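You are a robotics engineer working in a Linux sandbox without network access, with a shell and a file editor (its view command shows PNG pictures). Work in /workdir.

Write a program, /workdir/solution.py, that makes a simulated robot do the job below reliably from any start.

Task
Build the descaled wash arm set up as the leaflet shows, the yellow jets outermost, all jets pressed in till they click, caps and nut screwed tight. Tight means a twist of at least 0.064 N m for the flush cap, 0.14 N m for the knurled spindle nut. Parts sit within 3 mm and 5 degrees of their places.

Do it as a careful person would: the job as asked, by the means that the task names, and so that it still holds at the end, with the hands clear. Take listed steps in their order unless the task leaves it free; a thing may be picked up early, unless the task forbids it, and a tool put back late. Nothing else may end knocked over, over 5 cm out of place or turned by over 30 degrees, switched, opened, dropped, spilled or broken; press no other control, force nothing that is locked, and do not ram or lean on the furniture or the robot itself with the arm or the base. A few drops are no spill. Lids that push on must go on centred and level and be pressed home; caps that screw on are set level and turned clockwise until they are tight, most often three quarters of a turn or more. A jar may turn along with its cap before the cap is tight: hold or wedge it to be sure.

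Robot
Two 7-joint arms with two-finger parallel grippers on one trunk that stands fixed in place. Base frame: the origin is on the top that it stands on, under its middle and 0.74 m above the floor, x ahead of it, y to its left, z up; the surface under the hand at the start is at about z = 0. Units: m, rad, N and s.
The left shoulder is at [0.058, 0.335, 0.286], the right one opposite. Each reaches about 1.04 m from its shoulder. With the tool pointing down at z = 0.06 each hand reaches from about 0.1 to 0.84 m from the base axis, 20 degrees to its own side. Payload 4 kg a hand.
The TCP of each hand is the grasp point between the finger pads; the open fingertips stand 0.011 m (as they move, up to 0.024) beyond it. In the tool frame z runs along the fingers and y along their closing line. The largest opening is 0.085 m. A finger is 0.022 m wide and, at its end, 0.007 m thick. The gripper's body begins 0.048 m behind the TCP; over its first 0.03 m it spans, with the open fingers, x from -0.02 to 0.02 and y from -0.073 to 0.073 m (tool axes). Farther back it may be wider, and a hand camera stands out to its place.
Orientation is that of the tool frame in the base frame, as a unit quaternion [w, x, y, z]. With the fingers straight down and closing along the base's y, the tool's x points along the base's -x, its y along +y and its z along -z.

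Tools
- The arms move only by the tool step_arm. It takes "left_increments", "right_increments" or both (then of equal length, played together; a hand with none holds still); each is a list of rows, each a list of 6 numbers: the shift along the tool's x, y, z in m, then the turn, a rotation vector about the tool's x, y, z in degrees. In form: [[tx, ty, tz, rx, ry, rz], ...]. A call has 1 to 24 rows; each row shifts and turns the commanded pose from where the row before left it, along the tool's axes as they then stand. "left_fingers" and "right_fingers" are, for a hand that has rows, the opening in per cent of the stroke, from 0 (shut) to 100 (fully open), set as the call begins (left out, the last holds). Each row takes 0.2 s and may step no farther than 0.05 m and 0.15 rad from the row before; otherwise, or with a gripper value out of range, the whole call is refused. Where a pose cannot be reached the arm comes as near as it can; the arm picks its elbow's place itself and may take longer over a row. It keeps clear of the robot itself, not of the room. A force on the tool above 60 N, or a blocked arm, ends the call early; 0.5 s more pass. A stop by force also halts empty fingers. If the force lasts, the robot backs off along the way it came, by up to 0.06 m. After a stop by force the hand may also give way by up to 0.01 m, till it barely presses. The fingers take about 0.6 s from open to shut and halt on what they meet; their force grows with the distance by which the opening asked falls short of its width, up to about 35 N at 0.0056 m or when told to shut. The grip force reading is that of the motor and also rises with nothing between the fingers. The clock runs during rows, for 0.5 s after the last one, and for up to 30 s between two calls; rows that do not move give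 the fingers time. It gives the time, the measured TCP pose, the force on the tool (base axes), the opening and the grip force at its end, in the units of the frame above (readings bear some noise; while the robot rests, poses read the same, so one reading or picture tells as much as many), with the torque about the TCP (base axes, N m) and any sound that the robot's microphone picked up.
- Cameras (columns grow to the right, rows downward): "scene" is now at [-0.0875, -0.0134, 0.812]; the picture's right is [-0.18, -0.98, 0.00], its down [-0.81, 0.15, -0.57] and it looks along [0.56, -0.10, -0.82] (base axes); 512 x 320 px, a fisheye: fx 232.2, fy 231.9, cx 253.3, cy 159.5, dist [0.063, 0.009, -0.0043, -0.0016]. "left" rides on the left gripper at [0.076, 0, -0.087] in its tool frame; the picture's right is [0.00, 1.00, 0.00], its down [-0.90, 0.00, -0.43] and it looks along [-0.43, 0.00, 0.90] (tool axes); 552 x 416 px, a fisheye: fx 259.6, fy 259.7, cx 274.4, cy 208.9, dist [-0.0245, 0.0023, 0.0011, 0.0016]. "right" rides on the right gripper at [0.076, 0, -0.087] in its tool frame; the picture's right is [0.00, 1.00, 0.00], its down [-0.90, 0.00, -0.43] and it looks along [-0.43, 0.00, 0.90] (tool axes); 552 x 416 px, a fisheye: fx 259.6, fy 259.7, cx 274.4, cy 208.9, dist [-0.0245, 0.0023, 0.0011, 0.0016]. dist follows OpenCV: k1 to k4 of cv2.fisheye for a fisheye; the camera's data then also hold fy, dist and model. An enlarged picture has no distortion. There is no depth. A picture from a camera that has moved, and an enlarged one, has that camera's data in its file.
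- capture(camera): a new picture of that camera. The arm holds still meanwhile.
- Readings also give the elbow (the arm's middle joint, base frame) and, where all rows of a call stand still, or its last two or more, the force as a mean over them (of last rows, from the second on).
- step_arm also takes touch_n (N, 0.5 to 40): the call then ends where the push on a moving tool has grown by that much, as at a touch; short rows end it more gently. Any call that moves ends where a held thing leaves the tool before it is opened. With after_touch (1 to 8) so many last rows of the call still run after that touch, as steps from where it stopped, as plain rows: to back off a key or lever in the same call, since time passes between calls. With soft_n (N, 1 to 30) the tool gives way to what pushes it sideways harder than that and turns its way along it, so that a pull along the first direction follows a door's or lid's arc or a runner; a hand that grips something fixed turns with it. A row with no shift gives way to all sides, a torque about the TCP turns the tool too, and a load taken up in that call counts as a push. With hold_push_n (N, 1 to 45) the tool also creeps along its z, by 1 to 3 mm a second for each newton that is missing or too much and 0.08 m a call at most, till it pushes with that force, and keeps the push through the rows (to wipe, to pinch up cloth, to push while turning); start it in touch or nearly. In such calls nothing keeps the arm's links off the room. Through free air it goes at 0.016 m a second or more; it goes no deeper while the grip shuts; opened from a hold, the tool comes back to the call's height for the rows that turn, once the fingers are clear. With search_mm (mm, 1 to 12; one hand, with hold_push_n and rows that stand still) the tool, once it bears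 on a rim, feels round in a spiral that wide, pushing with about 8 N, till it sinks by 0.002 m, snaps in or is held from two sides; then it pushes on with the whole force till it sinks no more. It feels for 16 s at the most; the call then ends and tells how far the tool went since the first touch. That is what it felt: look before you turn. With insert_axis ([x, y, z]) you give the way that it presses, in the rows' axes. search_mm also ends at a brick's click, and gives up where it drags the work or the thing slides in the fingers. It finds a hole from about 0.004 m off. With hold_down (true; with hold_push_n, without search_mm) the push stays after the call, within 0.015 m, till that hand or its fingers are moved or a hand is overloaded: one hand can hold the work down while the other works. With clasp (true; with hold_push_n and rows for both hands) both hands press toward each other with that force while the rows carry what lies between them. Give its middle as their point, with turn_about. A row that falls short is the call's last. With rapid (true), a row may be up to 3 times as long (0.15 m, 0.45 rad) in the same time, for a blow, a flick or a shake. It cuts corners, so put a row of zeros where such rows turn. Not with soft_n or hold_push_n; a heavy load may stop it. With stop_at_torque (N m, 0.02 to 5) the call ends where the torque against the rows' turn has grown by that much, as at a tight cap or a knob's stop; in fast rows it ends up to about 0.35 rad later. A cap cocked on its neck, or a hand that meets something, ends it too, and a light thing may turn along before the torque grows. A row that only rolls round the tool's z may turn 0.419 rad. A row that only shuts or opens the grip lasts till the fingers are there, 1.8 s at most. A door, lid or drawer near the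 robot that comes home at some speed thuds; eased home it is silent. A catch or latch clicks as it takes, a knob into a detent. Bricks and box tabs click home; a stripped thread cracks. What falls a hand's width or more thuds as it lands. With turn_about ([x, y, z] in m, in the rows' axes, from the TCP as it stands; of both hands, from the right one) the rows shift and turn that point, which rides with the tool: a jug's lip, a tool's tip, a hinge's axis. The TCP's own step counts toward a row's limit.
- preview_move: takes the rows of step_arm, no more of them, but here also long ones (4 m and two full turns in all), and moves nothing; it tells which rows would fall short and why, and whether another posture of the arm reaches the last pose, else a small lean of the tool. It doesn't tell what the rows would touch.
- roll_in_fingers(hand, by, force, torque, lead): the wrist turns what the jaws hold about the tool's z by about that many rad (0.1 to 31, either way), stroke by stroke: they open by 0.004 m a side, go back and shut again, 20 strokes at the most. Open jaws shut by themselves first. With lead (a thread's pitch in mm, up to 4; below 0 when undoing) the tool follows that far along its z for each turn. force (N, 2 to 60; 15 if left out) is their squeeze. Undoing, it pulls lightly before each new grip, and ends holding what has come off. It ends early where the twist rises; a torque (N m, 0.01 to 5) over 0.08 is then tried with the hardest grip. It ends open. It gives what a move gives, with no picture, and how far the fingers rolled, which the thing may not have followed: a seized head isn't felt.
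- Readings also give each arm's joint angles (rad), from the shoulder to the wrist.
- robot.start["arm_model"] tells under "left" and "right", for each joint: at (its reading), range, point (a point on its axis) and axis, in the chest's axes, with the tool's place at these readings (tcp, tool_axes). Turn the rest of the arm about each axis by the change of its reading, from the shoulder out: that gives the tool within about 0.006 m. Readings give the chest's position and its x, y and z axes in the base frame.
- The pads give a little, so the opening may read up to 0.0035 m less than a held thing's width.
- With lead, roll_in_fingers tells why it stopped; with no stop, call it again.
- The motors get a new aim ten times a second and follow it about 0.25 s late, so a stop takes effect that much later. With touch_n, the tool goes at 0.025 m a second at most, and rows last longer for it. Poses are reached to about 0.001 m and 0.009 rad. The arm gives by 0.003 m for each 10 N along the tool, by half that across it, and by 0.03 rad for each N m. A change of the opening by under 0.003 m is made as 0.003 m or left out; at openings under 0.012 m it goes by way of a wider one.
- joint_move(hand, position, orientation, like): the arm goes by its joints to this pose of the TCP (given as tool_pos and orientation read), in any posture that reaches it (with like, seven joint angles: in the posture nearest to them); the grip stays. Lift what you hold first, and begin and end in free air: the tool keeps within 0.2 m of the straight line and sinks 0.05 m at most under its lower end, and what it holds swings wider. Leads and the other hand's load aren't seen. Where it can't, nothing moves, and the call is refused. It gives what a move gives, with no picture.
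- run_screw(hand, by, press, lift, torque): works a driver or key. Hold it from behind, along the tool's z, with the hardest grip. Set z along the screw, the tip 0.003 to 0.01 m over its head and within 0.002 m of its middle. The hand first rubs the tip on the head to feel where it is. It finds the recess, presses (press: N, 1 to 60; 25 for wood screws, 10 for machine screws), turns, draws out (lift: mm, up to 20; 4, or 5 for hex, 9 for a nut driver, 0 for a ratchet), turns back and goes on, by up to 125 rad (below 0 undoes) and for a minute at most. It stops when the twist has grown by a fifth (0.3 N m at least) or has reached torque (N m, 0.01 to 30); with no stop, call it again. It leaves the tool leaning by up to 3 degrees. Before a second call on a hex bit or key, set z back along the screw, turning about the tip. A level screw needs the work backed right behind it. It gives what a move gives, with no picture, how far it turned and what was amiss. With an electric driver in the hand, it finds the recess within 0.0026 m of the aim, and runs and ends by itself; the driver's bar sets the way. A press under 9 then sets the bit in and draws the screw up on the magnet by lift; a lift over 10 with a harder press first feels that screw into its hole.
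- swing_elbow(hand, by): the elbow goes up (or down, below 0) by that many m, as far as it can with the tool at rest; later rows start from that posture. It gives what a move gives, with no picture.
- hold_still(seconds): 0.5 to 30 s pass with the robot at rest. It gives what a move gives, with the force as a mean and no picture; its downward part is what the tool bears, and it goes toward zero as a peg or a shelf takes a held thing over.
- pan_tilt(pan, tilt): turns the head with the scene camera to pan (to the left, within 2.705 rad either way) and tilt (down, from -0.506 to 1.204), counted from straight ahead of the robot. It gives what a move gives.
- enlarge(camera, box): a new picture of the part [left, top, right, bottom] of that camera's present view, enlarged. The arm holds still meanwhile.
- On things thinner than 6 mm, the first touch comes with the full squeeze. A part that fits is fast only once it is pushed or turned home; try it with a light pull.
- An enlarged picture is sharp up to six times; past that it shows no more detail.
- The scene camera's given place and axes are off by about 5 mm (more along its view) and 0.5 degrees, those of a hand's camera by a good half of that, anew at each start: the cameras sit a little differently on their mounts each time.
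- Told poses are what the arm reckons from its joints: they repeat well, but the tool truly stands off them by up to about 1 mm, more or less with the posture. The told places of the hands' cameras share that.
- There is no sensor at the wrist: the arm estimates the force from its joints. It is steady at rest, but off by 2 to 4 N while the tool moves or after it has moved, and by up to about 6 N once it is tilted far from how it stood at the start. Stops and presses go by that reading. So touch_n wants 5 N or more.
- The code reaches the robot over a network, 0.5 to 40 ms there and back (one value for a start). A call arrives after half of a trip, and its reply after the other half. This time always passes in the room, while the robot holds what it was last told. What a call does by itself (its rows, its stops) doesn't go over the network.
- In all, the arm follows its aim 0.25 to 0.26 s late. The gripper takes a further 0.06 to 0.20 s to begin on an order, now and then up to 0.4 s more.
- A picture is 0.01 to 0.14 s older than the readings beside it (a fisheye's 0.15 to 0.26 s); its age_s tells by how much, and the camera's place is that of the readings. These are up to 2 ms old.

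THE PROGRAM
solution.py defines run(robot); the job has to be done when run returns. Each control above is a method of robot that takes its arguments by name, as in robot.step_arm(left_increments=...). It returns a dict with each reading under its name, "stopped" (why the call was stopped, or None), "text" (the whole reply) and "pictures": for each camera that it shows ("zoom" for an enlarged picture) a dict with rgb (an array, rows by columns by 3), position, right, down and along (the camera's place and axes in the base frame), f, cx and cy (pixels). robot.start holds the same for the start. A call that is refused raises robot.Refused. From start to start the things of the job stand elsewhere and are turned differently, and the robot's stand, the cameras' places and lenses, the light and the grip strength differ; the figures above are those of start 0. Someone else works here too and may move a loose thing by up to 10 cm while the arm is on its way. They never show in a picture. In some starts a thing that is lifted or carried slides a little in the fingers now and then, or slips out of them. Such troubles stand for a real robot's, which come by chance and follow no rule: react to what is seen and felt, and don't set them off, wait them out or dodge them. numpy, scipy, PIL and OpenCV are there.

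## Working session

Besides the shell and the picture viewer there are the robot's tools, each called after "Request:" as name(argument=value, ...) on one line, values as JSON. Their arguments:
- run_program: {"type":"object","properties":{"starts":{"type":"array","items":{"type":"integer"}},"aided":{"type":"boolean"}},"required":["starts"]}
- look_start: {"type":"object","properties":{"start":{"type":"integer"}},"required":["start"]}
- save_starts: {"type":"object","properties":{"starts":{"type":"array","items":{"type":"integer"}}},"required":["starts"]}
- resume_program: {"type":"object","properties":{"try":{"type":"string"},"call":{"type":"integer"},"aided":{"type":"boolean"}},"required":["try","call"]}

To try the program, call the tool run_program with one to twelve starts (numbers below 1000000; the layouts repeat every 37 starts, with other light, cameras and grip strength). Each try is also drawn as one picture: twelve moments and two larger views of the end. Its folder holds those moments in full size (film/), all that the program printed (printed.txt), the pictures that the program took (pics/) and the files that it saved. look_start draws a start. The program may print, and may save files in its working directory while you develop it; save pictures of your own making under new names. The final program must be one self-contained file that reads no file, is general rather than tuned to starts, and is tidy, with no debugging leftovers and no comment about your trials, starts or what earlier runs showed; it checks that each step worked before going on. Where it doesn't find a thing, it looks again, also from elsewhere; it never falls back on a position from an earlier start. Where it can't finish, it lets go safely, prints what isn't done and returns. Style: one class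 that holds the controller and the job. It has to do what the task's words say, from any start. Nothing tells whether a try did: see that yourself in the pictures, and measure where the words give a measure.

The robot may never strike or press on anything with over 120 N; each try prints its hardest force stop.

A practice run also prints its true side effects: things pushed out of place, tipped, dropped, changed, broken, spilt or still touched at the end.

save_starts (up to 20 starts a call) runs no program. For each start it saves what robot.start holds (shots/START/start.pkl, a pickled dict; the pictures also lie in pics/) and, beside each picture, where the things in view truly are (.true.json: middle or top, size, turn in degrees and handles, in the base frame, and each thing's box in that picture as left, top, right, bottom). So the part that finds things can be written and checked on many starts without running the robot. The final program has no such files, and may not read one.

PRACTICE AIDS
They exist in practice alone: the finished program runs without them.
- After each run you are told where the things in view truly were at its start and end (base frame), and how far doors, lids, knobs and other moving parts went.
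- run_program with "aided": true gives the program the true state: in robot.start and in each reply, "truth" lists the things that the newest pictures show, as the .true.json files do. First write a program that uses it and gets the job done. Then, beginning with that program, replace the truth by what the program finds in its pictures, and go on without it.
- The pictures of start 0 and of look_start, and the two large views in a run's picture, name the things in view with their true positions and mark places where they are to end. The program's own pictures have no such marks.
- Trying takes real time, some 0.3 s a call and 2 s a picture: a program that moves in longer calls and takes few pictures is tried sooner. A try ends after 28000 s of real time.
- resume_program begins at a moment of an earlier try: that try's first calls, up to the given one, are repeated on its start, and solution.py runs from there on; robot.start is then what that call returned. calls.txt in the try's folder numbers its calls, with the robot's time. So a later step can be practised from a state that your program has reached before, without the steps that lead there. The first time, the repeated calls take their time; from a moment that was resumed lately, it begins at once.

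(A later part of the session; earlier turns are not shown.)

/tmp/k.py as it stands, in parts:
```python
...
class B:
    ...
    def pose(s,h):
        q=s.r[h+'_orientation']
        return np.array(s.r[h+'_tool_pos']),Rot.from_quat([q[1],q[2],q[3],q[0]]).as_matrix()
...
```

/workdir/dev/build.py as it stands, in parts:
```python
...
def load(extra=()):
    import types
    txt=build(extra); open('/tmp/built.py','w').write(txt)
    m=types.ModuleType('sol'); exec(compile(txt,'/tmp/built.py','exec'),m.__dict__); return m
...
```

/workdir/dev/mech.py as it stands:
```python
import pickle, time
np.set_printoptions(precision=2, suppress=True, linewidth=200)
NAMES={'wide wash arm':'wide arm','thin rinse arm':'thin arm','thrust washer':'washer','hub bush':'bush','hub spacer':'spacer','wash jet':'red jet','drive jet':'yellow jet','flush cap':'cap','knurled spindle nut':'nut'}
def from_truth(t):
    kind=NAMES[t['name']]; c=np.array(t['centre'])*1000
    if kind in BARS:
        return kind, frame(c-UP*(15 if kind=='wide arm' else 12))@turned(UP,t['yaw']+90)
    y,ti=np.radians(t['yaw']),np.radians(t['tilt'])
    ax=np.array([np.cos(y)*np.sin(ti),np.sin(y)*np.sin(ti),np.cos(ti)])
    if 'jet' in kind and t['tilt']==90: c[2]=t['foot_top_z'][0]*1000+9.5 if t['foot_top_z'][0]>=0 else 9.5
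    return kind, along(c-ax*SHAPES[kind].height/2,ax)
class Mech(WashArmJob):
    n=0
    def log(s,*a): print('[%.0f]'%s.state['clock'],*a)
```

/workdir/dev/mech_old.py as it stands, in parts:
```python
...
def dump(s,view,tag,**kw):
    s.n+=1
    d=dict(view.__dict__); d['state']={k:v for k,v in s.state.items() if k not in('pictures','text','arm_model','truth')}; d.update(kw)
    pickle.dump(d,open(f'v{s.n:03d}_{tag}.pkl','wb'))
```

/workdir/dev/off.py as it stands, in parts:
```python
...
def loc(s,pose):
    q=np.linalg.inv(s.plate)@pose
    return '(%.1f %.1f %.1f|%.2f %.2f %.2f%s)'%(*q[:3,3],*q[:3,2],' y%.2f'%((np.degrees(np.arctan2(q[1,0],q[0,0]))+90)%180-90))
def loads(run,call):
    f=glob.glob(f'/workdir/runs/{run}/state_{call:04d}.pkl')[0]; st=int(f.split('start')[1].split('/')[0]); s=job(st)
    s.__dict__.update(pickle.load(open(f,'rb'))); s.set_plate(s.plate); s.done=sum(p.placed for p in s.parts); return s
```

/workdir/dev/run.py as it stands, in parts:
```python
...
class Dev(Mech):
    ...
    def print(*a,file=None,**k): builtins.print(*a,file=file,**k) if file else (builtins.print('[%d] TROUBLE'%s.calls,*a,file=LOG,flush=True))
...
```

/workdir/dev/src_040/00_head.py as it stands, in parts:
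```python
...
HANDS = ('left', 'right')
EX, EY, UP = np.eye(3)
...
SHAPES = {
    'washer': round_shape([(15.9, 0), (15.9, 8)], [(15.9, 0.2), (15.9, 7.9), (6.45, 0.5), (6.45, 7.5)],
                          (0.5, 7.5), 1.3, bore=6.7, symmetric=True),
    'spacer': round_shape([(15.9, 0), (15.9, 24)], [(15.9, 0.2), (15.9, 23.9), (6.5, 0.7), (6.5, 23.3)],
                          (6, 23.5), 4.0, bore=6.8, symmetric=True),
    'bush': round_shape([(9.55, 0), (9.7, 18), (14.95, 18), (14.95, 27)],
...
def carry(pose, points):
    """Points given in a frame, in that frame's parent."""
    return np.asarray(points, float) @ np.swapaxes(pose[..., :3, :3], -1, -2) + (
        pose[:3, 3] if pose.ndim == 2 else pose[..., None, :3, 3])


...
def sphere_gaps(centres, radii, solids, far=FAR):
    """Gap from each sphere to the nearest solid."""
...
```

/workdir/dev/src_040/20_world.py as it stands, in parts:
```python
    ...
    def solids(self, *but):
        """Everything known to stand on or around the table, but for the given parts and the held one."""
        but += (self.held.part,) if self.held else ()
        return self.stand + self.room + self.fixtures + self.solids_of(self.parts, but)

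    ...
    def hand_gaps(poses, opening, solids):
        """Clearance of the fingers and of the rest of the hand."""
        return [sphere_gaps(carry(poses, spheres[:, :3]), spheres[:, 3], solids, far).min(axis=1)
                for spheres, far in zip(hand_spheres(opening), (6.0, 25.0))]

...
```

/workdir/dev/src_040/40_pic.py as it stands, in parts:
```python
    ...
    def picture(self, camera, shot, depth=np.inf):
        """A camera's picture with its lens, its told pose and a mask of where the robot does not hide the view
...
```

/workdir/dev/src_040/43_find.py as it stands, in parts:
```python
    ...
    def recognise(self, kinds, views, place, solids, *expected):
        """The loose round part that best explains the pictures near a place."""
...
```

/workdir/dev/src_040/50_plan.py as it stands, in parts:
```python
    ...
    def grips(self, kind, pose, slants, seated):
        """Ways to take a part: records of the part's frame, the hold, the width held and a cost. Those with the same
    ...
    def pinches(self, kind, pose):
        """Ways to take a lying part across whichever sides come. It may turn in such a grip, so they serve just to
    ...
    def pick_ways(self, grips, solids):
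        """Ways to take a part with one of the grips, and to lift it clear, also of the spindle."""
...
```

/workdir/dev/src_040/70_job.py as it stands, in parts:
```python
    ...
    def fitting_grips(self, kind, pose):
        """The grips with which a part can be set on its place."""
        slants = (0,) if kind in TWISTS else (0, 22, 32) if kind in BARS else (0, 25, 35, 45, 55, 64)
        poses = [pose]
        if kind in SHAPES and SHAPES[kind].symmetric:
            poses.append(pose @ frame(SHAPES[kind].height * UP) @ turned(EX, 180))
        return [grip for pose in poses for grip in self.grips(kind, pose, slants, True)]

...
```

```bash
cd /workdir; grep -E "TROUBLE|REFUSED|STOP|SINK|TEXT.*left the" runs/042_start28/log.txt | cut -c1-220; ls runs/042_start28/state*; cat src/10_kin.py src/20_world.py
```

```text
[508 935] TEXT stopped in row 1 (left hand): the held thing left the tool; the commanded pose is now the measured one
[524 948] TEXT stopped in row 1 (left hand): the held thing left the tool; the commanded pose is now the measured one
[536 958] TEXT stopped in row 5 (left hand): the held thing left the tool; the commanded pose is now the measured one
[1207 2180] TEXT stopped in row 5 (left hand): the held thing left the tool; the commanded pose is now the measured one
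[1357] TROUBLE The wash arm set is built.
runs/042_start28/state_0206.pkl
runs/042_start28/state_0252.pkl
runs/042_start28/state_0454.pkl
runs/042_start28/state_0546.pkl
runs/042_start28/state_0606.pkl
runs/042_start28/state_0668.pkl
runs/042_start28/state_0729.pkl
runs/042_start28/state_0821.pkl
runs/042_start28/state_0883.pkl
runs/042_start28/state_0944.pkl
runs/042_start28/state_1000.pkl
runs/042_start28/state_1058.pkl
runs/042_start28/state_1100.pkl
runs/042_start28/state_1143.pkl
runs/042_start28/state_1215.pkl
runs/042_start28/state_1260.pkl
runs/042_start28/state_1347.pkl


class WashArmJob:
    def __init__(self, robot):
        self.robot, self.state = robot, robot.start
        self.random = np.random.default_rng(0)
        self.arms = {hand: self.arm_geometry(hand) for hand in HANDS}
        self.mounts = {camera: np.eye(4) for camera in HANDS + ('scene',)}
        self.offsets = {camera: np.zeros(3) for camera in self.mounts}  # how far told places are off
        self.plate = None
        self.stand = [block(np.eye(4), (-3000, 3000), (-3000, 3000), (-100, 0)), post(np.eye(4), 0, 0, 47, (0, 80)),
                      block(np.eye(4), (-115, 70), (-38, 38), (70, 120)), post(np.eye(4), -120, 0, 100, (720, 920)),
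                      post(along(MAST[0], MAST[1] - MAST[0]), 0, 0, 25, (0, 670))]
        self.stand += [post(np.eye(4), *arm.base[:2], 50, (0, 200)) for arm in self.arms.values()]
        self.room, self.fixtures, self.parts = [], [], []
        self.held, self.parked = None, None
        self.done, self.attempt, self.setbacks = 0, None, []
        self.lenses = {camera: self.picture(camera, shot) for camera, shot in self.state['pictures'].items()}

    # ---- Readings and kinematics

    def call(self, name, **arguments):
        reply = getattr(self.robot, name)(**arguments)
        if 'left_tool_pos' in reply:
            self.state = reply
        return reply

    def tool(self, hand):
        w, x, y, z = self.state[hand + '_orientation']
        return frame(np.multiply(self.state[hand + '_tool_pos'], 1000) - self.offsets[hand],
                     Rotation.from_quat([x, y, z, w]).as_matrix())

    def joints(self, hand):
        return np.array(self.state[hand + '_joint angles'])

    def opening(self, hand):
        return min(self.state[hand + '_finger_gap'] * 1000, FULL_OPENING)

    def force(self, hand):
        return np.array(self.state[hand + '_ft_force'])

    def arm_geometry(self, hand):
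        """The arm with all joints at zero, where it stands straight up."""
        model = self.state['arm_model'][hand]
        points = 1000 * (np.vstack([model['point'], model['tcp']]) + self.state['chest position'])
        axes = unit(model['axis'])
        for k, angle in enumerate(model['at']):
            back = Rotation.from_rotvec(-angle * axes[k])
            points[k + 1:] = points[k] + back.apply(points[k + 1:] - points[k])
            axes[k:] = back.apply(axes[k:])
        return Record(base=points[0], links=np.diff(points, axis=0), signs=np.round(axes.sum(axis=1)),
                      limits=np.array(model['range']), shoulder=np.append(points[0, :2], points[1, 2]),
                      lengths=np.diff(points[[1, 3, 5, 7], 2]))

    def chain(self, hand, postures):
        """Tool poses, joint places and joint axes for rows of joint angles."""
        arm, count = self.arms[hand], len(postures)
        x, y, z = np.tile(np.eye(3)[:, None], (1, count, 1))
        place, places, axes = np.tile(arm.base - self.offsets[hand], (count, 1)), [], []
        for k, link in enumerate(arm.links):
            angle = arm.signs[k] * postures[:, k, None]
            cos, sin = np.cos(angle), np.sin(angle)
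            places.append(place)
            axes.append(arm.signs[k] * (y if k % 2 else z))
            if k % 2:
                z, x = cos * z + sin * x, cos * x - sin * z
            else:
                x, y = cos * x + sin * y, cos * y - sin * x
            place = place + x * link[0] + y * link[1] + z * link[2]
        return frame(place, np.stack([-x, -y, z], axis=-1)), np.stack(places, axis=1), np.stack(axes, axis=1)

    def follow(self, hand, postures, goals, rounds=4):
        """The least joint motion to nearby tool poses, and whether it gets there."""
        for _ in range(rounds):
            poses, places, axes = self.chain(hand, postures)
            jacobian = np.concatenate([np.cross(axes, poses[:, None, :3, 3] - places) / 300, axes], axis=2)
            error = np.hstack([(goals[..., :3, 3] - poses[:, :3, 3]) / 300,
                               np.cross(poses[:, :3, :3], goals[..., :3, :3], axis=-2).sum(axis=2) / 2])
            normal = jacobian.transpose(0, 2, 1) @ jacobian + 1e-4 * np.eye(6)
            step = (jacobian @ np.linalg.solve(normal, error[..., None]))[..., 0]
            postures = postures + step / np.maximum(np.abs(step).max(axis=1, keepdims=True) / 0.4, 1)
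        return postures, np.abs(error).max(axis=1) < 5e-3

    def rough_postures(self, hand, poses):
        """Joint angles all round the elbow's circle, for an arm without offsets, with each one's pose number."""
        arm = self.arms[hand]
        upper, fore, last = arm.lengths
        swivels = np.radians(np.arange(-105, 106, 15))
        line = poses[:, :3, 3] - last * poses[:, :3, 2] - arm.shoulder
        span = np.linalg.norm(line, axis=1)
        index = np.repeat(np.flatnonzero((span > 238) & (span < upper + fore - 4)), len(swivels))
        swivel, line, span = np.resize(swivels, len(index))[:, None], line[index], span[index, None]
        ahead = line / span
        above = unit(UP - ahead * ahead[:, 2:])
        inner = (upper ** 2 - fore ** 2 + span ** 2) / (2 * span)
        elbow = ahead * inner + np.sqrt(upper ** 2 - inner ** 2) * (
            above * np.cos(swivel) + np.cross(ahead, above) * np.sin(swivel))
        first, second = unit(elbow), unit(line - elbow)
        hinge = unit(np.cross(first, second))
        shoulder = np.stack([np.cross(hinge, first), hinge, first], axis=2)
        wrist = np.stack([np.cross(hinge, second), hinge, second], axis=1) @ (poses[index, :3, :3] * (-1, -1, 1))

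        def euler(turns):
            return [np.arctan2(turns[:, 1, 2], turns[:, 0, 2]), np.arccos(np.clip(turns[:, 2, 2], -1, 1)),
                    np.arctan2(turns[:, 2, 1], -turns[:, 2, 0])]
        angles = np.column_stack(euler(shoulder) + [np.radians(angle_between(first, second))] + euler(wrist))
        angles = np.vstack([angles, angles * (1, -1, 1, 1, 1, 1, 1) + (np.pi, 0, np.pi, 0, 0, 0, 0)])
        return (angles * arm.signs + np.pi) % (2 * np.pi) - np.pi, np.tile(index, 2)

    def slack(self, hand, postures):
        limits = self.arms[hand].limits
        return np.minimum(postures - limits[:, 0], limits[:, 1] - postures)

    def droops(self, hand, postures):
        """Where the elbow hangs low. The arm may lift it from such a posture, into one that was not checked."""
        elbow, wrist = (self.chain(hand, postures)[1][:, (3, 5)] - self.arms[hand].shoulder).transpose(1, 0, 2)
        return (angle_between(np.cross(wrist, elbow), np.cross(wrist, UP)) > 60) & (elbow[:, 2] < wrist[:, 2])

    def wrist_room(self, hand, posture):
        """How many rad the wrist can still roll in the sense that tightens a screw."""
        return self.arms[hand].limits[6, 1] - self.arms[hand].signs[6] * posture[6]

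    # ---- What is in the way

    def set_plate(self, plate):
        """The plate with its spindle and cradles, and the walls of the corner that it is bolted in."""
        self.plate = plate
        self.room = [block(plate, (-2000, 2000), (LEFT_WALL, 2000), (0, 2000)),
                     block(plate, (BACK_WALL, 2000), (-2000, 2000), (0, 2000)),
                     block(plate, (-35, 35), (-200, 200), (0, 10)), post(plate, 0, 0, 22, (0, 19)),
                     post(plate, 0, 0, 14, (0, SHOULDER_TOP)), post(plate, 0, 0, 6, (0, SPINDLE_TOP))]
        for x, y in SIDES:
            self.room += [block(plate, (0, 26.5 * x), (142 * y, 158 * y), (0, 38)),
                          block(plate, (19 * x, 26.5 * x), (142 * y, 158 * y), (0, 57)),
                          post(plate, 24 * x, 185 * y, 5, (0, 12))]

    @staticmethod
    def part_solids(kind, pose):
        if kind in BARS:
            bar = BARS[kind]
            studs = [post(pose, 0, sign * y, bar.stud, (0, bar.stud_top)) for y in bar.studs for sign in (-1, 1)]
            return studs + [block(pose, (-bar.side, bar.side), (-bar.reach, bar.reach), (0, bar.deck)),
                            post(pose, 0, 0, bar.radius, (0, bar.height))]
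        profile = SHAPES[kind].profile
        return [post(pose, 0, 0, radius, (low, high)) for (radius, low), (_, high) in zip(profile, profile[1:])
                if high - low > 1]

    @staticmethod
    def part_spheres(kind):
        if kind in BARS:
            bar = BARS[kind]
            return np.array([(0, y, 12, bar.side + 6) for y in np.linspace(8 - bar.reach, bar.reach - 8, 27)]
                            + [(0, 0, 12, bar.radius + 3)])
        shape = SHAPES[kind]
        return np.array([(0, 0, shape.height / 2, math.hypot(shape.radius, shape.height / 2))])

    def solids_of(self, parts, but=()):
        return [solid for part in parts if not any(part is other for other in but)
                for solid in self.part_solids(part.kind, part.pose)]

    def solids(self, *but):
        """Everything known to stand on or around the table, but for the given parts and the held one."""
        but += (self.held.part,) if self.held else ()
        return self.stand + self.room + self.fixtures + self.solids_of(self.parts, but)

    @staticmethod
    def hand_gaps(poses, opening, solids):
        """Clearance of the fingers and of the rest of the hand."""
        return [sphere_gaps(carry(poses, spheres[:, :3]), spheres[:, 3], solids, far).min(axis=1)
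                for spheres, far in zip(hand_spheres(opening), (6.0, 25.0))]

    def capsules(self, hand):
        """An arm as it stands, as (start, end, radius)."""
        pose, places, _ = (value[0] for value in self.chain(hand, self.joints(hand)[None]))
        return [(places[0], places[1], 60), (places[1], places[3], 60), (places[3], places[5], 58),
                (places[5], carry(pose, (0, 0, -150)), 60), (*carry(pose, [(20, 0, -130), (0, 0, -40)]), 88)]

    def arm_gaps(self, hand, postures, solids, load=None, parked=True):
        """Spheres of the arm with the clearance of each: of the links from everything, of the hand and its load
        from the two arms. parked: the other arm will make way."""
        poses, places, _ = self.chain(hand, postures)
        shares = np.linspace(0, 1, 6)[:, None]
        links = np.concatenate([places[:, None, a] + shares * (places[:, None, b] - places[:, None, a])
                                for a, b in ((1, 3), (3, 5))], axis=1)[:, 2:]
        radii = np.array([58, 58, 58, 66, 66, 58, 54, 52, 52, 60])
        gaps = sphere_gaps(links, radii, [solid for solid in solids if solid.high[2] > 100 or solid.low[2] < -50])
        spheres = HAND_OUTLINE if load is None else np.vstack([HAND_OUTLINE, load])
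        centres = carry(poses, spheres[:, :3])
        own = [segment_distance(centres, places[:, None, a], places[:, None, b]) for a, b in ((0, 1), (1, 3))]
        gaps = np.hstack([gaps, np.minimum(*own) - spheres[:, 3] - 62])
        centres, radii = np.concatenate([links, centres], axis=1), np.append(radii, spheres[:, 3])
        for start, end, radius in self.capsules(HANDS[hand == 'left'])[:1 if parked else None]:
            gaps = np.minimum(gaps, segment_distance(centres, start, end) - radii - radius - 10)
        return centres, gaps

    def load_spheres(self, hand):
        if self.held is None or self.held.hand != hand:
            return None
        spheres = self.part_spheres(self.held.part.kind)
        return np.column_stack([carry(np.linalg.inv(self.held.grip), spheres[:, :3]), spheres[:, 3]])

    def travel_gaps(self, hand, postures, solids):
        """Spheres of the whole arm and its load with the clearance of each. A load has to stay over the table."""
        load = self.load_spheres(hand)
        fingers, body = hand_spheres(self.opening(hand))
        spheres = np.vstack([fingers[::3], body] + ([] if load is None else [load]))
        centres = carry(self.chain(hand, postures)[0], spheres[:, :3])
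        gaps = sphere_gaps(centres, spheres[:, 3], solids, 35.0)
        if load is not None:
            gaps[:, -1] = np.minimum(gaps[:, -1], carry(np.linalg.inv(self.plate), centres[:, -1])[:, 0] - TABLE_EDGE)
        links, link_gaps = self.arm_gaps(hand, postures, solids, load, parked=False)
        return np.concatenate([centres, links], axis=1), np.hstack([gaps, link_gaps])

    def posture_costs(self, hand, postures, solids):
        """How awkward postures are; infinite where they can't be used."""
        centres, gaps = self.arm_gaps(hand, postures, solids)
        slack, gaps = self.slack(hand, postures), gaps.min(axis=1)
        round_mast = ((centres[..., 0] < -60) & (centres[..., 1] * self.arms[hand].base[1] < 0)).any(axis=1)
        costs = 10 * np.sum(np.maximum((0.5, 0.3, 0.5, 0.25, 0.5, 0.25, 0.5) - slack, 0) ** 2, axis=1)
        costs += 2 * np.maximum(1 - gaps / 50, 0) ** 2 + 3 * np.maximum(0.45 - np.abs(postures[:, 5]), 0)
        costs += 0.3 * np.maximum(np.abs(postures[:, 1]) - 0.8, 0) + 60 * np.maximum(0.09 - slack.min(axis=1), 0)
        usable = (slack.min(axis=1) > 0.03) & (gaps > 0) & ~self.droops(hand, postures)
        return np.where(usable, costs + 4 * round_mast, np.inf)

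    def postures_for(self, hand, poses, costs, solids, rise=0.0, most=120):
        """Good postures for tool poses from which the tool can go straight up by rise, as arrays of pose
        numbers, joint angles at the top and costs."""
        postures, index = self.rough_postures(hand, poses)
        usable = self.slack(hand, postures).min(axis=1) > -0.03
        postures, index = np.clip(postures[usable], *(self.arms[hand].limits + (0.04, -0.04)).T), index[usable]
        rough = self.posture_costs(hand, postures, solids) + costs[index]
        order = np.argsort(rough)[:np.isfinite(rough).sum()]
        kinds = index[order] * 4 + 2 * (postures[order, 1] > 0) + (postures[order, 2] > 0)
        order = order[np.sort(np.unique(kinds, return_index=True)[1])][:most]
        postures, index = postures[order], index[order]
        worst, rise = np.zeros(len(index)), np.broadcast_to(rise, len(poses))[index]
        for share in np.linspace(0, 1, 1 + math.ceil(rise.max(initial=0) / 45)):
            postures, reached = self.follow(hand, postures, raised(poses[index], share * rise))
            worst = np.maximum(worst, np.where(reached, self.posture_costs(hand, postures, solids), np.inf))
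        good = np.isfinite(worst)
        return index[good], postures[good], (worst + costs[index])[good]

    @staticmethod
    def joint_distance(first, second):
        return np.linalg.norm((first - second) * (1, 1.3, 0.8, 1, 0.6, 0.7, 0.3), axis=-1)
```

```bash
cd /workdir; cat src/40_pic.py src/41_look.py | head -160; cat runs/040_start28/pics/1338_zoom.json
```

```text
    # ---- Pictures

    def picture(self, camera, shot, depth=np.inf):
        """A camera's picture with its lens, its told pose and a mask of where the robot does not hide the view
        up to a depth."""
        left, _, right = np.linalg.svd(np.column_stack([shot['right'], shot['down'], shot['along']]))
        view = Record(camera=camera, rgb=np.ascontiguousarray(shot['rgb']),
                      told=frame(np.multiply(shot['position'], 1000) - self.offsets[camera], left @ right),
                      focus=np.array([shot['f'], shot.get('fy', shot['f'])]), middle=np.array([shot['cx'], shot['cy']]),
                      lens=shot['dist'] if shot.get('model') == 'fisheye' else None)
        spheres = [(*place, 22) for place in np.linspace(*MAST, 30)] + [(0, 0, 20, 52), (30, 0, 95, 45)]
        for hand in HANDS:
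            for start, end, radius in self.capsules(hand)[:3 if hand == camera else None]:
                spheres += [(*place, radius) for place in np.linspace(start, end, 8)]
            spheres += [(*self.arms[hand].base[:2], height, 52) for height in (15, 60, 110)]
        if camera in HANDS:
            own = np.vstack(hand_spheres(self.opening(camera)))
            own = own[(own[:, 0] < 30) & (own[:, 2] > -100)]
            spheres += list(np.column_stack([carry(self.tool(camera), own[:, :3]), own[:, 3]]))
        view.free, view.slopes = np.ones(view.rgb.shape[:2], np.uint8), {}
        spheres = np.array(spheres)
        self.mask(view, spheres[np.linalg.norm(spheres[:, :3] - view.told[:3, 3], axis=1) - spheres[:, 3] < depth])
        return view

    def eye(self, view):
        return view.told @ self.mounts[view.camera]

    def project(self, view, points, eye=None):
        """Pixels of points; those behind the camera fall far outside of the picture."""
        local = carry(np.linalg.inv(self.eye(view) if eye is None else eye), points)
        if view.lens is None:
            return view.middle + view.focus * local[..., :2] / np.maximum(local[..., 2:], 1.0)
        spread = np.maximum(np.linalg.norm(local[..., :2], axis=-1, keepdims=True), 1e-9)
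        angle = np.minimum(np.arctan2(spread, local[..., 2:]), 1.6)
        bent = angle * np.polyval(np.append(view.lens[::-1], 1), angle ** 2)
        return view.middle + view.focus * local[..., :2] * bent / spread

    def mask(self, view, spheres):
        eye = self.eye(view)
        rays = spheres[:, :3] - eye[:3, 3]
        across = unit(np.cross(rays, eye[:3, 0] + 0.01))
        upright = unit(np.cross(rays, across))
        turn = np.linspace(0, 2 * np.pi, 12, endpoint=False)[:, None, None]
        rims = spheres[:, :3] + 1.08 * spheres[:, 3:] * (across * np.cos(turn) + upright * np.sin(turn))
        ahead = rays @ eye[:3, 2] > np.maximum(0.2 * np.linalg.norm(rays, axis=1), spheres[:, 3])
        for rim in np.swapaxes(self.project(view, rims[:, ahead]), 0, 1):
            cv2.fillConvexPoly(view.free, np.clip(rim, -3000, 3000).round().astype(np.int32), 0)

    @staticmethod
    def sample(image, pixels):
        pixels = np.clip(pixels, -9, 9999).astype(np.float32)
        return cv2.remap(image, pixels[..., 0], pixels[..., 1], cv2.INTER_LINEAR)

    def from_above(self, view, grid):
        """The picture's colours at a grid of points, and where these are in view."""
        pixels = self.project(view, grid)
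        seen = self.sample(view.free.astype(np.float32), pixels) > 0.99
        return self.sample(view.rgb.astype(np.float32), pixels), seen

    @staticmethod
    def match_outline(evidence, grid, pitch, paint, reach, yaws):
        """Best pose on the grid for a template; paint gives its weights at x and y of its own frame."""
        steps = np.arange(-(reach // pitch), reach // pitch + 1) * pitch
        rows, columns = np.meshgrid(steps, steps, indexing='ij')
        basis = frame(axes=np.column_stack([unit(grid[1, 0] - grid[0, 0]), unit(grid[0, 1] - grid[0, 0]), UP]))
        best = (-np.inf, None)
        for yaw in yaws:
            cos, sin = math.cos(math.radians(yaw)), math.sin(math.radians(yaw))
            weights = paint(cos * rows + sin * columns, cos * columns - sin * rows).astype(np.float32)
            scores = cv2.filter2D(evidence.astype(np.float32), -1, weights, borderType=cv2.BORDER_CONSTANT)
            spot = np.unravel_index(np.argmax(scores), scores.shape)
            score = scores[spot] / weights[weights > 0].sum()
            if score > best[0]:
                best = (score, frame(grid[spot] * (1, 1, 0)) @ basis @ turned(UP, yaw))
        return best

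    def find_plate(self, views):
        """The plate's rough pose: a dark strip with a bright collar in its middle."""
        pitch = 4.0
        grid = table_grid(np.eye(4), (50, 750), (-600, 800), pitch, 10)
        evidence, weight = 0.0, 0.0
        for view in views:
            colours, seen = self.from_above(view, grid)
            if seen.mean() > 0.05:
                table = np.percentile(colours[seen], 70, axis=0)
                dark = np.clip((0.62 - (colours / table).max(axis=2)) / 0.1, -1, 1)
                evidence, weight = evidence + dark * seen, weight + seen

        def paint(x, y):
            outside = np.maximum(np.abs(x) - 35, np.abs(y) - 200)
            return np.select([np.hypot(x, y) < 22, outside < 0, outside < 20], [-1.0, 1.0, -0.6 - (np.abs(y) > 200)])
        evidence = evidence / np.maximum(weight, 1) + 0.6 * (weight > 0)
        return self.match_outline(evidence, grid, pitch, paint, 230, np.arange(-75, 76, 1.5))

    def zoom(self, camera, target, size):
        """An enlarged picture of a place, about size mm across."""
        whole = self.lenses[camera]
        eye = self.tool(camera) @ CAMERA
        height, width = whole.rgb.shape[:2]
        distance = np.linalg.norm(target - eye[:3, 3])
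        span = 2 * whole.focus[0] * math.atan2(size / 2, distance)
        span = int(np.clip(span, 60, height))
        left, top = np.clip(self.project(whole, target, eye) - span / 2, 0, (width - span, height - span)).astype(int)
        reply = self.call('enlarge', camera=camera, box=[int(v) for v in (left, top, left + span, top + span)])
        return self.picture(camera, reply['pictures']['zoom'], distance + size / 2)

    @staticmethod
    def hidden(eyes, targets, solids, margin):
        """For camera places and targets, whether something comes within the margin of the line of sight."""
        rays = eyes - targets
        points = np.reshape(targets, (-1, 1, 3)) + (3 + 2 * margin) * unit(rays)[:, None]
        points = points + 0.8 * np.linspace(0, 1, 32)[:, None] ** 2 * rays[:, None]
        return sphere_gaps(points, 0, solids, margin + 1).min(axis=1) < margin

    def look(self, target, distance, size, hands=HANDS, lean=15, earlier=(), but=(), off=20):
        """Takes a hand camera to a view of a place that leans from the vertical by about so many degrees and differs
        from the earlier views, and gives the picture. off: the place's angle from the tool's z in that view."""
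        solids, options = self.solids(), []
        ray = turned(EY, -off)[:3, 2]
        axes = np.array([turned(UP, yaw) @ turned(EX, side) @ turned(EY, 180 + slant) for yaw in range(0, 360, 20)
                         for slant in (-20, -5, 10, 25, 40) for side in (-20, 0, 20)] * 2)[:, :3, :3]
        ranges = distance * np.repeat([1, 1.25], len(axes) // 2)
        eyes = target - ranges[:, None] * (axes @ ray)
        costs = ((angle_between(eyes - target, UP) - lean) / 15) ** 2 + 4 * (ranges / distance - 1)
        costs += 6 * self.hidden(eyes, target, self.solids(*but), 4.0)
        for view in earlier:
            costs += 4 * np.maximum(1 - angle_between(eyes - target, view.told[:3, 3] - target) / 35, 0)
            costs += 1.5 * np.maximum(1 - angle_between(axes[:, :, 1], view.told[:3, 0]) / 90, 0)
        for hand in hands:
            poses = frame(eyes - axes @ CAMERA[:3, 3], axes)
            fingers, body = hand_spheres(FULL_OPENING)
            spheres = np.vstack([fingers[::4], body])
            clear = sphere_gaps(carry(poses, spheres[:, :3]), spheres[:, 3], solids, 30.0).min(axis=1) > 20
            _, postures, totals = self.postures_for(hand, poses[clear], costs[clear], solids, most=300)
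            totals += 0.4 * self.joint_distance(postures, self.joints(hand)) + (self.parked == hand)
            options += [(total, hand, posture) for total, posture in zip(totals, postures)]
        for _, hand, posture in sorted(options, key=lambda option: option[0])[:40:13]:
            try:
                self.travel(hand, posture)
            except Trouble:
                continue
            self.set_fingers(hand, FULL_OPENING)
            return self.zoom(hand, target, size)
        return None

    def looks(self, targets, hands=HANDS, lean=25, but=()):
        """Pictures by one camera from different sides, of targets given as place, distance and size."""
        views = []
        for target in targets:
            view = views and self.look(*target, [views[0].camera], lean, views, but)
            view = view or self.look(*target, hands, lean, views, but)
            views += [view] if view else []
        if not views:
            raise Trouble('no camera gets a view')
        return views
{"position": [0.4113, -0.1952, 0.232], "right": [-0.8662, 0.4997, -0.0012], "down": [0.4304, 0.7476, 0.5057], "along": [0.2536, 0.4375, -0.8627], "f": 1167.5, "cx": 272.9, "cy": 401.6, "age_s": 0.243}
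```

```bash
cd /workdir; cat src/43_find.py; sed -n 95,143p src/42_fit.py
```

```text
    # ---- Finding things in wide views

    def find_leaflet(self, views):
        """The leaflet as a solid, from its boldest print."""
        dark = np.vstack([np.linspace(*stroke, 8) for stroke in LEAFLET_PRINT])
        light = np.array([(up, y) for up in (22, 74) for y in np.linspace(-50, -192, 8)] + [(50, -204), (50, -32)] * 2
                         + [(up + 15 * side, y) for up, y in dark[32:] for side in (-1, 1)]
                         + [(up - 19, y + 4) for up, y in dark[16:24]])
        points = np.column_stack([np.vstack([dark, light]), np.zeros(len(dark) + len(light))])
        weights = np.append(np.full(len(dark), 1 / len(dark)), np.full(len(light), -1 / len(light)))
        shades = []
        for view in views:
            grey = cv2.GaussianBlur(view.rgb.mean(axis=2, dtype=np.float32), (0, 0), 2)
            paper = cv2.dilate(grey, np.ones((51, 51), np.uint8))
            shades.append(np.clip(2 * (0.75 - grey / (paper + 1)) / 0.3, -0.5, 1) * view.free)
        best = self.plate @ frame((280, -30, 0))
        for steps in ((np.arange(-90, 91, 10), np.arange(-200, 201, 10), np.arange(-18, 19, 3)),
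                      (np.arange(-8, 9, 2), np.arange(-12, 13, 3), np.arange(-3, 3.1, 0.75))):
            x, y, yaw = np.array(list(itertools.product(*steps))).T
            poses = best @ frame(np.column_stack([x, y, 0 * x])) @ turned(UP, yaw)
            places = carry(poses @ turned(EY, LEAFLET_LEAN - 90), points)
            best = poses[np.argmax(sum(self.sample(shade, self.project(view, places)) @ weights
                                       for view, shade in zip(views, shades)))]
        reach = (-LEAFLET_REACH - 4, LEAFLET_REACH + 4)
        return [block(best @ turned(EY, LEAFLET_LEAN), (-4, 40), reach, (0, LEAFLET_HEIGHT + 5)),
                block(best, (40, 195), reach, (0, 70))]

    def mosaic(self, views, grid, evidence):
        """Evidence drawn from the colours on a level grid, mainly from the view that is most nearly overhead."""
        total, weight = 0.0, 1e-9
        for view in views:
            colours, seen = self.from_above(view, grid)
            share = seen * np.exp(-(angle_between(view.told[:3, 3] - grid, UP) / 20) ** 2)
            total, weight = total + share * evidence(colours), weight + share
        return total / weight

    def find_boards(self, views):
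        """The blue boards and the arm rest, as solids."""
        solids = []
        for board in BOARDS:
            grid = table_grid(self.plate, (-160, 340), board.zone, 2.0, 8)
            blue = self.mosaic(views, grid, lambda colours: self.likeness('board', colours))

            def paint(x, y, size=board.size):
                outside = np.maximum(np.abs(x) - size[0], np.abs(y) - size[1])
                return np.select([outside < -12, outside < 0, outside < 10], [0.2, 1.0, -1.0])
            score, pose = self.match_outline(blue, grid, 2.0, paint, 140, np.arange(-30, 30.1, 1))
            if score > 0.3:
                solids += [block(pose, x, y, (0, top)) for x, y, top in board.blocks]
                solids += [post(pose, x, y, radius, (0, top)) for x, y, radius, top in board.posts]
        return solids

    def find_bar(self, kind, views):
        """A wash arm, by its row of dark ports or brass nozzles; None if the pictures don't show it."""
        bar, pitch = BARS[kind], 2.0
        disc, small = (cv2.getStructuringElement(cv2.MORPH_ELLIPSE, (size, size)) for size in (11, 5))

        def studs(colours):
            if kind == 'thin arm':
                brass = self.likeness('bush', colours).astype(np.float32)
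                return cv2.dilate(cv2.morphologyEx(brass, cv2.MORPH_TOPHAT, disc[::2, ::2].repeat(2, 0)), small)
            around = cv2.morphologyEx(colours, cv2.MORPH_CLOSE, disc)
            holes = np.clip((0.65 - colours.max(axis=2) / (around.min(axis=2) + 1)) / 0.2, 0, 1)
            return cv2.dilate((holes * self.likeness('washer', around)).astype(np.float32), small)

        def paint(x, y):
            off = np.hypot(x[..., None], np.abs(y)[..., None] - bar.studs).min(axis=2)
            return np.select([off < 5, (off > 15) & (off < 19)], [1.0, -0.2])
        grid = table_grid(self.plate, (-260, 380), (-400, 400), pitch, bar.stud_top + 9)
        score, pose = self.match_outline(self.mosaic(views, grid, studs), grid, pitch, paint, 200,
                                         np.arange(-90, 90, 1.0))
        return Record(kind=kind, pose=raised(pose, 9), placed=False, doubted=False) if score > 0.5 else None

    def spots(self, view, level):
        """Places at a height where a picture suggests round parts, as records."""
        pitch, found = 1.5, []
        eye = self.eye(view)
        middle = carry(np.linalg.inv(self.plate), eye[:3, 3] - eye[:3, 2] * eye[2, 3] / min(eye[2, 2], -0.3))
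        grid = table_grid(self.plate, *(middle[:2, None] + (-340, 340)), pitch, level)
        colours, seen = self.from_above(view, grid)
        x, y, _ = carry(np.linalg.inv(self.plate), grid).transpose(2, 0, 1)
        seen &= angle_between(eye[:3, 3] - grid, UP) < 50
        seen &= x > TABLE_EDGE if level == ON_TABLE else (np.abs(x) < 45) & (np.abs(y) < 220)
        field, rings = self.edge_field(colours, seen), []
        for turn in np.exp(2j * np.pi * np.arange(20) / 20):
            rim = (field / turn ** 2).real
            rings.append(np.max([np.roll(rim, (-round(step.real), -round(step.imag)), (0, 1))
                                 for step in turn * np.arange(12.5, 18, pitch) / pitch], axis=0))
        rings = np.sort(np.clip(rings, 0, 0.5), axis=0)[2:14].mean(axis=0) / 0.5
        disc = cv2.getStructuringElement(cv2.MORPH_ELLIPSE, (11, 11)).astype(np.float32)
        for kinds in LOOKALIKES:
            if kinds[0] in HUES:
                scores = cv2.GaussianBlur(seen * self.likeness(kinds[0], colours), (0, 0), 6 / pitch)
            else:
                tinted = np.max([self.likeness(kind, colours) for kind in HUES], axis=0)
                scores = rings * (cv2.filter2D(tinted, -1, disc / disc.sum()) < 0.6)
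            for _ in range(12):
                cell = np.unravel_index(np.argmax(scores), scores.shape)
                if scores[cell] < 0.4:
                    break
                found.append(Record(kinds=kinds, place=grid[cell], score=scores[cell],
                                    slant=10 + angle_between(eye[:3, 3] - grid[cell], UP)))
                scores[np.linalg.norm(grid - grid[cell], axis=2) < 18] = 0
        return found

    def shows(self, view, place, solids):
        """Whether a picture has a free view of a place."""
        around = place + np.array([(x, y, 0) for x in (-12, 0, 12) for y in (-12, 0, 12)])
        return (self.sample(view.free, self.project(view, around)[None]).all()
                and not self.hidden(view.told[None, :3, 3], place, solids, 0.0)[0])

    def judge(self, kind, pose, views, freedom, span, solids):
        """Fits a round part to the pictures; its support also tells how well the colours suit it."""
        part = self.fit(kind, pose, views, freedom, span, solids=solids)
        core = carry(part.pose, SHAPES[kind].core)
        shares = [self.likeness(kind, colours[seen & ~self.hidden(view.told[:3, 3], core, solids, 0.0)])
                  for view in views for colours, seen in [self.from_above(view, core[None])]]
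        part.support *= min(np.concatenate(shares + [[0]]).mean() / 0.6, 1.0)
        return part

    @staticmethod
    def rested(kind, pose, solids):
        """A loose part's pose, set onto the surface that it nearly lies on."""
        points = carry(pose, SHAPES[kind].rings.reshape(-1, 3) if kind in SHAPES else [(0, 0, 0)])
        lowest, lifts = points[points[:, 2] < points[:, 2].min() + 1.5], np.arange(-1.5, 3.1, 0.25)
        inside = sphere_gaps(lowest[:, None] + np.outer(lifts, UP), 0, solids) < 0
        return raised(pose, max(lifts[np.argmin(inside, axis=1)][inside[:, 0] & ~inside[:, -1]], default=0))

    def recognise(self, kinds, views, place, solids, *expected):
        """The loose round part that best explains the pictures near a place."""
        def judged(kind, pose, span):
            part = self.judge(kind, pose, views, (2, 2, 2, 10, 10, 10), span, solids)
            part.support *= np.clip(1.3 + sphere_gaps(carry(part.pose, SHAPES[kind].core), 0, solids).min() / 5, 0, 1)
            return part
        fits = [judged(kind, pose, 2.0) for kind in kinds for pose in self.guesses(kind, views, place) + list(expected)]
        for k in range(12):
            best = max(fits, key=lambda fit: fit.support)
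            axis = best.pose[:3, 2]
            resting = unit(axis * (1, 1, 0) if abs(axis[2]) < 0.7 else axis * UP)
            axis = resting if k % 2 == 0 else unit(axis + self.random.normal(0, 0.12, 3))
            pivot = FIGURES[best.kind].height * self.random.uniform(0.4, 1) * UP
            origin = carry(best.pose, pivot) + self.random.normal(0, 0.5, 3)
            fits.append(judged(best.kind, along(origin, axis) @ frame(-pivot), 1.2))
        best = max(fits, key=lambda fit: fit.support)
        best.pose = self.rested(best.kind, best.pose, solids)
        return best

    def find_spots(self, views, level):
        """The places where the pictures agree that a round part may lie, the likeliest first."""
        tall = [solid for solid in self.solids() if solid.high[2] > 20]
        spots = [spot for view in views for spot in self.spots(view, level) if self.shows(view, spot.place, tall)]
        found = []
        while spots:
            first = max(spots, key=lambda spot: spot.score)
            same = [spot.kinds == first.kinds and np.linalg.norm(spot.place - first.place) < 19 for spot in spots]
            peers, spots = list(itertools.compress(spots, same)), list(itertools.compress(spots, np.logical_not(same)))
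            place = np.average([spot.place for spot in peers], 0, [spot.score / spot.slant ** 2 for spot in peers])
            witnesses = sum(self.shows(view, place, tall) for view in views)
            score = sum(spot.score for spot in peers) / (max(witnesses, len(peers)) + 0.3)
            found.append(Record(kinds=first.kinds, place=place, score=score))
        return sorted(found, key=lambda spot: -spot.score)

    @staticmethod
    def middle(part):
        return carry(part.pose, FIGURES[part.kind].height / 2 * UP)
        size += 0.25 * cv2.dilate(size, np.ones((5, 5), np.uint8))
        return (real + 1j * imaginary) / (size + 2.25) * cv2.erode(seen.astype(np.uint8), np.ones((5, 5), np.uint8))

    @staticmethod
    def template(kind, pose, eye, flat, margin):
        """How a round part looks from a place, as three layers of weights for the edge field's two parts and for the
        colour. flat: from places to cells; margin: the number of cells on each side of the middle."""
        layers = np.zeros((3, 2 * margin + 1, 2 * margin + 1), np.float32)
        points, directions = visible_edges(FIGURES[kind], carry(np.linalg.inv(pose), eye))
        runs = directions @ pose[:3, :3].T @ flat @ (1, 1j)
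        wanted = -runs ** 2 / (abs(runs) + 1e-6) / (abs(runs).sum() + 15)
        cells = tuple((carry(pose, points) @ flat).round().astype(int).T + margin)
        np.add.at(layers[0], cells, wanted.real)
        np.add.at(layers[1], cells, wanted.imag)
        rings = (carry(pose, SHAPES[kind].rings) @ flat).round().astype(np.int32)[..., ::-1] + margin
        for pair in zip(rings, rings[1:]):
            cv2.fillConvexPoly(layers[2], cv2.convexHull(np.vstack(pair)), 1)
        halo = cv2.dilate(layers[2], np.ones((9, 9), np.uint8)) - layers[2]
        layers[2] = 0.6 * layers[2] / layers[2].sum() - 0.6 * (kind in HUES) * halo / halo.sum()
        return np.dstack(layers)

    def guesses(self, kind, views, centre, reach=13.0, pitch=0.8):
        """The poses near a place in which a round part best explains the pictures."""
        shape, half, margin = SHAPES[kind], round((reach + 8) / pitch), round(26 / pitch)
        poses = TILTS[TILTS[:, 2, 2] > (-0.01 if shape.symmetric else -2)] @ frame(-shape.height / 2 * UP)
        sight = unit(self.eye(views[0])[:3, 3] - centre)
        steps = np.arange(-reach, reach + 0.1, pitch)
        shifts = np.array(list(itertools.product(steps, steps, np.arange(-12, 19, 1.5 * pitch))))
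        shifts = shifts[:, :2] @ along(centre, sight)[:3, :2].T + shifts[:, 2:] * sight
        feet = np.array([self.foot_level(kind, pose) for pose in poses])[:, None] + centre[2] + shifts[:, 2]
        scores = 0.03 * np.minimum(feet + 1, 0)
        extent = (-half - margin - 0.25) * pitch, (half + margin + 0.3) * pitch
        for view in views:
            eye = self.eye(view)[:3, 3]
            plane = along(centre, eye - centre)
            colours, seen = self.from_above(view, table_grid(plane, extent, extent, pitch / 2, 0))
            colours, seen = cv2.resize(colours, None, fx=0.5, fy=0.5, interpolation=cv2.INTER_AREA), seen[::2, ::2]
            field, flat = self.edge_field(colours, seen), plane[:3, :2] / pitch
            layers = np.dstack([field.real, field.imag, np.where(seen, self.likeness(kind, colours), 0.5)])
            maps = [cv2.matchTemplate(layers.astype(np.float32), self.template(kind, pose, eye - centre, flat, margin),
                                      cv2.TM_CCORR) for pose in poses]
            rows, columns = np.clip((shifts @ flat).round().astype(int) + half, 0, 2 * half).T
            scores += np.array(maps)[:, rows, columns] / len(views)
        best, found = scores.max(axis=1), []
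        for _ in range(6):
            k = np.argmax(best)
            found.append(frame(centre + shifts[np.argmax(scores[k])]) @ poses[k])
            best[angle_between(poses[:, :3, 2], poses[k, :3, 2]) < 22] = -np.inf
        return found
```

```bash
cd /workdir; cat > /tmp/a.py <<'E'
from off import *
s=loads('042_start28',1215); print(s.done,[ (p.kind,loc(s,p.pose)) for p in s.parts if not p.placed])
d='/workdir/runs/040_start28/pics/'
vs=[]
for n in (1338,1341):
    j=json.load(open(d+f'{n}_zoom.json')); j['rgb']=cv2.imread(d+f'{n}_zoom.png')[...,::-1]
    vs.append(j)
w=[p for p in s.parts if p.kind=='washer' and not p.placed][0]
for cam in HANDS:
    views=[s.picture(cam,j,0) for j in vs]
    f=s.recognise(['washer'],views,np.array([464,-107,14.]),s.solids(w))
    print(cam,f.support,loc(s,f.pose),carry(f.pose,4*UP),f.pose[:3,2])
    if cam=='right': w.pose=f.pose
pickle.dump(w.pose,open('/tmp/w28.pkl','wb'))
sol=s.solids(w); leaf=s.fixtures[0]
print('rim gaps to leaflet',sphere_gaps(carry(w.pose,SHAPES['washer'].rings.reshape(-1,3)),0,[leaf]).min())
for name,g in (('fit',s.fitting_grips('washer',w.pose)),('loose',s.grips('washer',w.pose,range(0,181,15),False)),('pinch',s.pinches('washer',w.pose))):
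    poses=np.array([x.spin@x.hold for x in g]); print(name,len(g))
    if not len(g): continue
    F=[];B=[]
    for x,p in zip(g,poses):
        f,b=s.hand_gaps(p[None],x.width,sol); F.append(f[0]);B.append(b[0])
    F,B=np.array(F),np.array(B); ok=(F>0.3)&(B>0); print(' hand ok',ok.sum(),'best',np.sort(np.minimum(F,B))[-5:], 'ways',len(s.pick_ways(g,sol)))
    for k in np.argsort(-np.minimum(F,B))[:6]: print('  ',g[k].style,F[k],B[k],poses[k][:3,2])
E
./pp /tmp/a.py
```

```text
14 [('washer', '(-140.3 200.0 0.1|0.00 0.00 1.00 y-0.08)'), ('nut', '(-151.4 306.9 0.3|-0.00 -0.01 1.00 y-87.37)')]
left 0.7927384296724209 (257.5 -38.6 15.1|-0.75 -0.02 0.66 y10.83) [ 464.15 -108.49   17.71] [-0.75 -0.02  0.66]
right 0.848393797155076 (257.3 -37.3 12.1|-0.75 -0.05 0.66 y14.37) [ 463.99 -107.38   14.77] [-0.75 -0.06  0.66]
rim gaps to leaflet -4.470126157419472
fit 24
 hand ok 0 best [-0.64 -0.62 -0.62 -0.62 -0.62] ways 0
   (35, 1) -0.6154086876080598 7.033381081815115 [ 0.24  0.02 -0.97]
   (35, 0) -0.6154086876080598 19.024648072910196 [ 0.24  0.02 -0.97]
   (35, 1) -0.6154086876080598 7.033381081815115 [ 0.24  0.02 -0.97]
   (35, 0) -0.6154086876080598 19.024648072910196 [ 0.24  0.02 -0.97]
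   (45, 0) -0.6394721049810563 12.825772651762996 [ 0.07  0.01 -1.  ]
   (45, 0) -0.6394721049810563 12.825772651762996 [ 0.07  0.01 -1.  ]
loose 32
 hand ok 0 best [-11.68 -10.28 -10.28  -8.77  -8.77] ways 0
   (0, 1) -8.771440121032317 23.649055716022403 [ 0.75  0.06 -0.66]
   (0, 0) -8.771440121032317 1.5997977003607105 [ 0.75  0.06 -0.66]
   (15, 0) -10.284612466995034 18.97138751349904 [ 0.56  0.04 -0.83]
   (15, 1) -10.284612466995034 18.971387513499046 [ 0.56  0.04 -0.83]
   (30, 0) -11.675104763523711 10.741614206093445 [ 0.33  0.02 -0.95]
   (30, 1) -11.675104763523711 7.688433770166128 [ 0.33  0.02 -0.95]
pinch 1500
 hand ok 0 best [-4.44 -4.3  -4.3  -4.19 -4.19] ways 0
   ('pinch', 180, -45, 3.5, 1.5) -4.192806589032173 7.886592897006132 [ 0.71  0.05 -0.71]
   ('pinch', 0, 45, -3.5, 1.5) -4.19280658903218 19.001475125435363 [ 0.71  0.05 -0.71]
   ('pinch', 180, -30, 7, 1.5) -4.298284330681064 23.350646314250767 [ 0.5   0.04 -0.87]
   ('pinch', 0, 30, -7, 1.5) -4.298284330681064 23.350646314250767 [ 0.5   0.04 -0.87]
   ('pinch', 0, 45, 0, 4.5) -4.440700334955455 22.11696979006803 [ 0.71  0.05 -0.71]
   ('pinch', 180, -45, 0, 4.5) -4.440700334955455 10.808466508816018 [ 0.71  0.05 -0.71]
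```

```bash
cd /workdir; nproc; free -g | head -2; for r in runs/*; do n=$(ls $r/state_* 2>/dev/null | wc -l); [ $n -gt 10 ] && echo -n "$(basename $r):$n "; done; echo; cat pp; cat dev/mech.py | head -40; ls dev
```

```text
2
               total        used        free      shared  buff/cache   available
Mem:               3           0           3           0           0           3
031_start10:13 031_start11:16 031_start12:17 031_start13:16 031_start14:17 031_start19:16 031_start2:17 031_start22:19 031_start23:17 031_start5:18 031_start6:17 031_start7:17 033_start10:19 033_start15:18 033_start16:21 033_start17:18 033_start18:21 033_start20:20 033_start21:17 033_start24:18 033_start37:19 033_start38:19 033_start40:18 033_start41:19 037_start39:22 037_start42:17 037_start43:19 037_start45:19 037_start46:19 037_start48:15 037_start49:18 037_start50:21 037_start51:20 037_start56:17 037_start59:19 037_start60:19 039_start44:17 039_start47:22 039_start53:20 039_start57:17 039_start58:17 039_start61:17 039_start76:17 039_start85:18 039_start86:18 039_start87:18 039_start93:19 039_start96:18 042_start28:17 042_start35:13 
#!/bin/bash
OMP_NUM_THREADS=1 OPENBLAS_NUM_THREADS=1 PYTHONPATH=$PYTHONPATH:/workdir/dev exec python3 "$@"
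import pickle, time
np.set_printoptions(precision=2, suppress=True, linewidth=200)
NAMES={'wide wash arm':'wide arm','thin rinse arm':'thin arm','thrust washer':'washer','hub bush':'bush','hub spacer':'spacer','wash jet':'red jet','drive jet':'yellow jet','flush cap':'cap','knurled spindle nut':'nut'}
def from_truth(t):
    kind=NAMES[t['name']]; c=np.array(t['centre'])*1000
    if kind in BARS:
        return kind, frame(c-UP*(15 if kind=='wide arm' else 12))@turned(UP,t['yaw']+90)
    y,ti=np.radians(t['yaw']),np.radians(t['tilt'])
    ax=np.array([np.cos(y)*np.sin(ti),np.sin(y)*np.sin(ti),np.cos(ti)])
    if 'jet' in kind and t['tilt']==90: c[2]=t['foot_top_z'][0]*1000+9.5 if t['foot_top_z'][0]>=0 else 9.5
    return kind, along(c-ax*SHAPES[kind].height/2,ax)
class Mech(WashArmJob):
    n=0
    def log(s,*a): print('[%.0f]'%s.state['clock'],*a)
base.py
build.py
cal.pkl
cal.py
d1.py
e1.py
ed.py
final_040.py
final_candidate.py
kin0.py
legs.py
m1.py
m2.py
m3.py
meas.py
mech.py
mech_old.py
mont.py
off.py
ortho.py
plates.pkl
run.py
src_037
src_040
src_draw
truth.py
```

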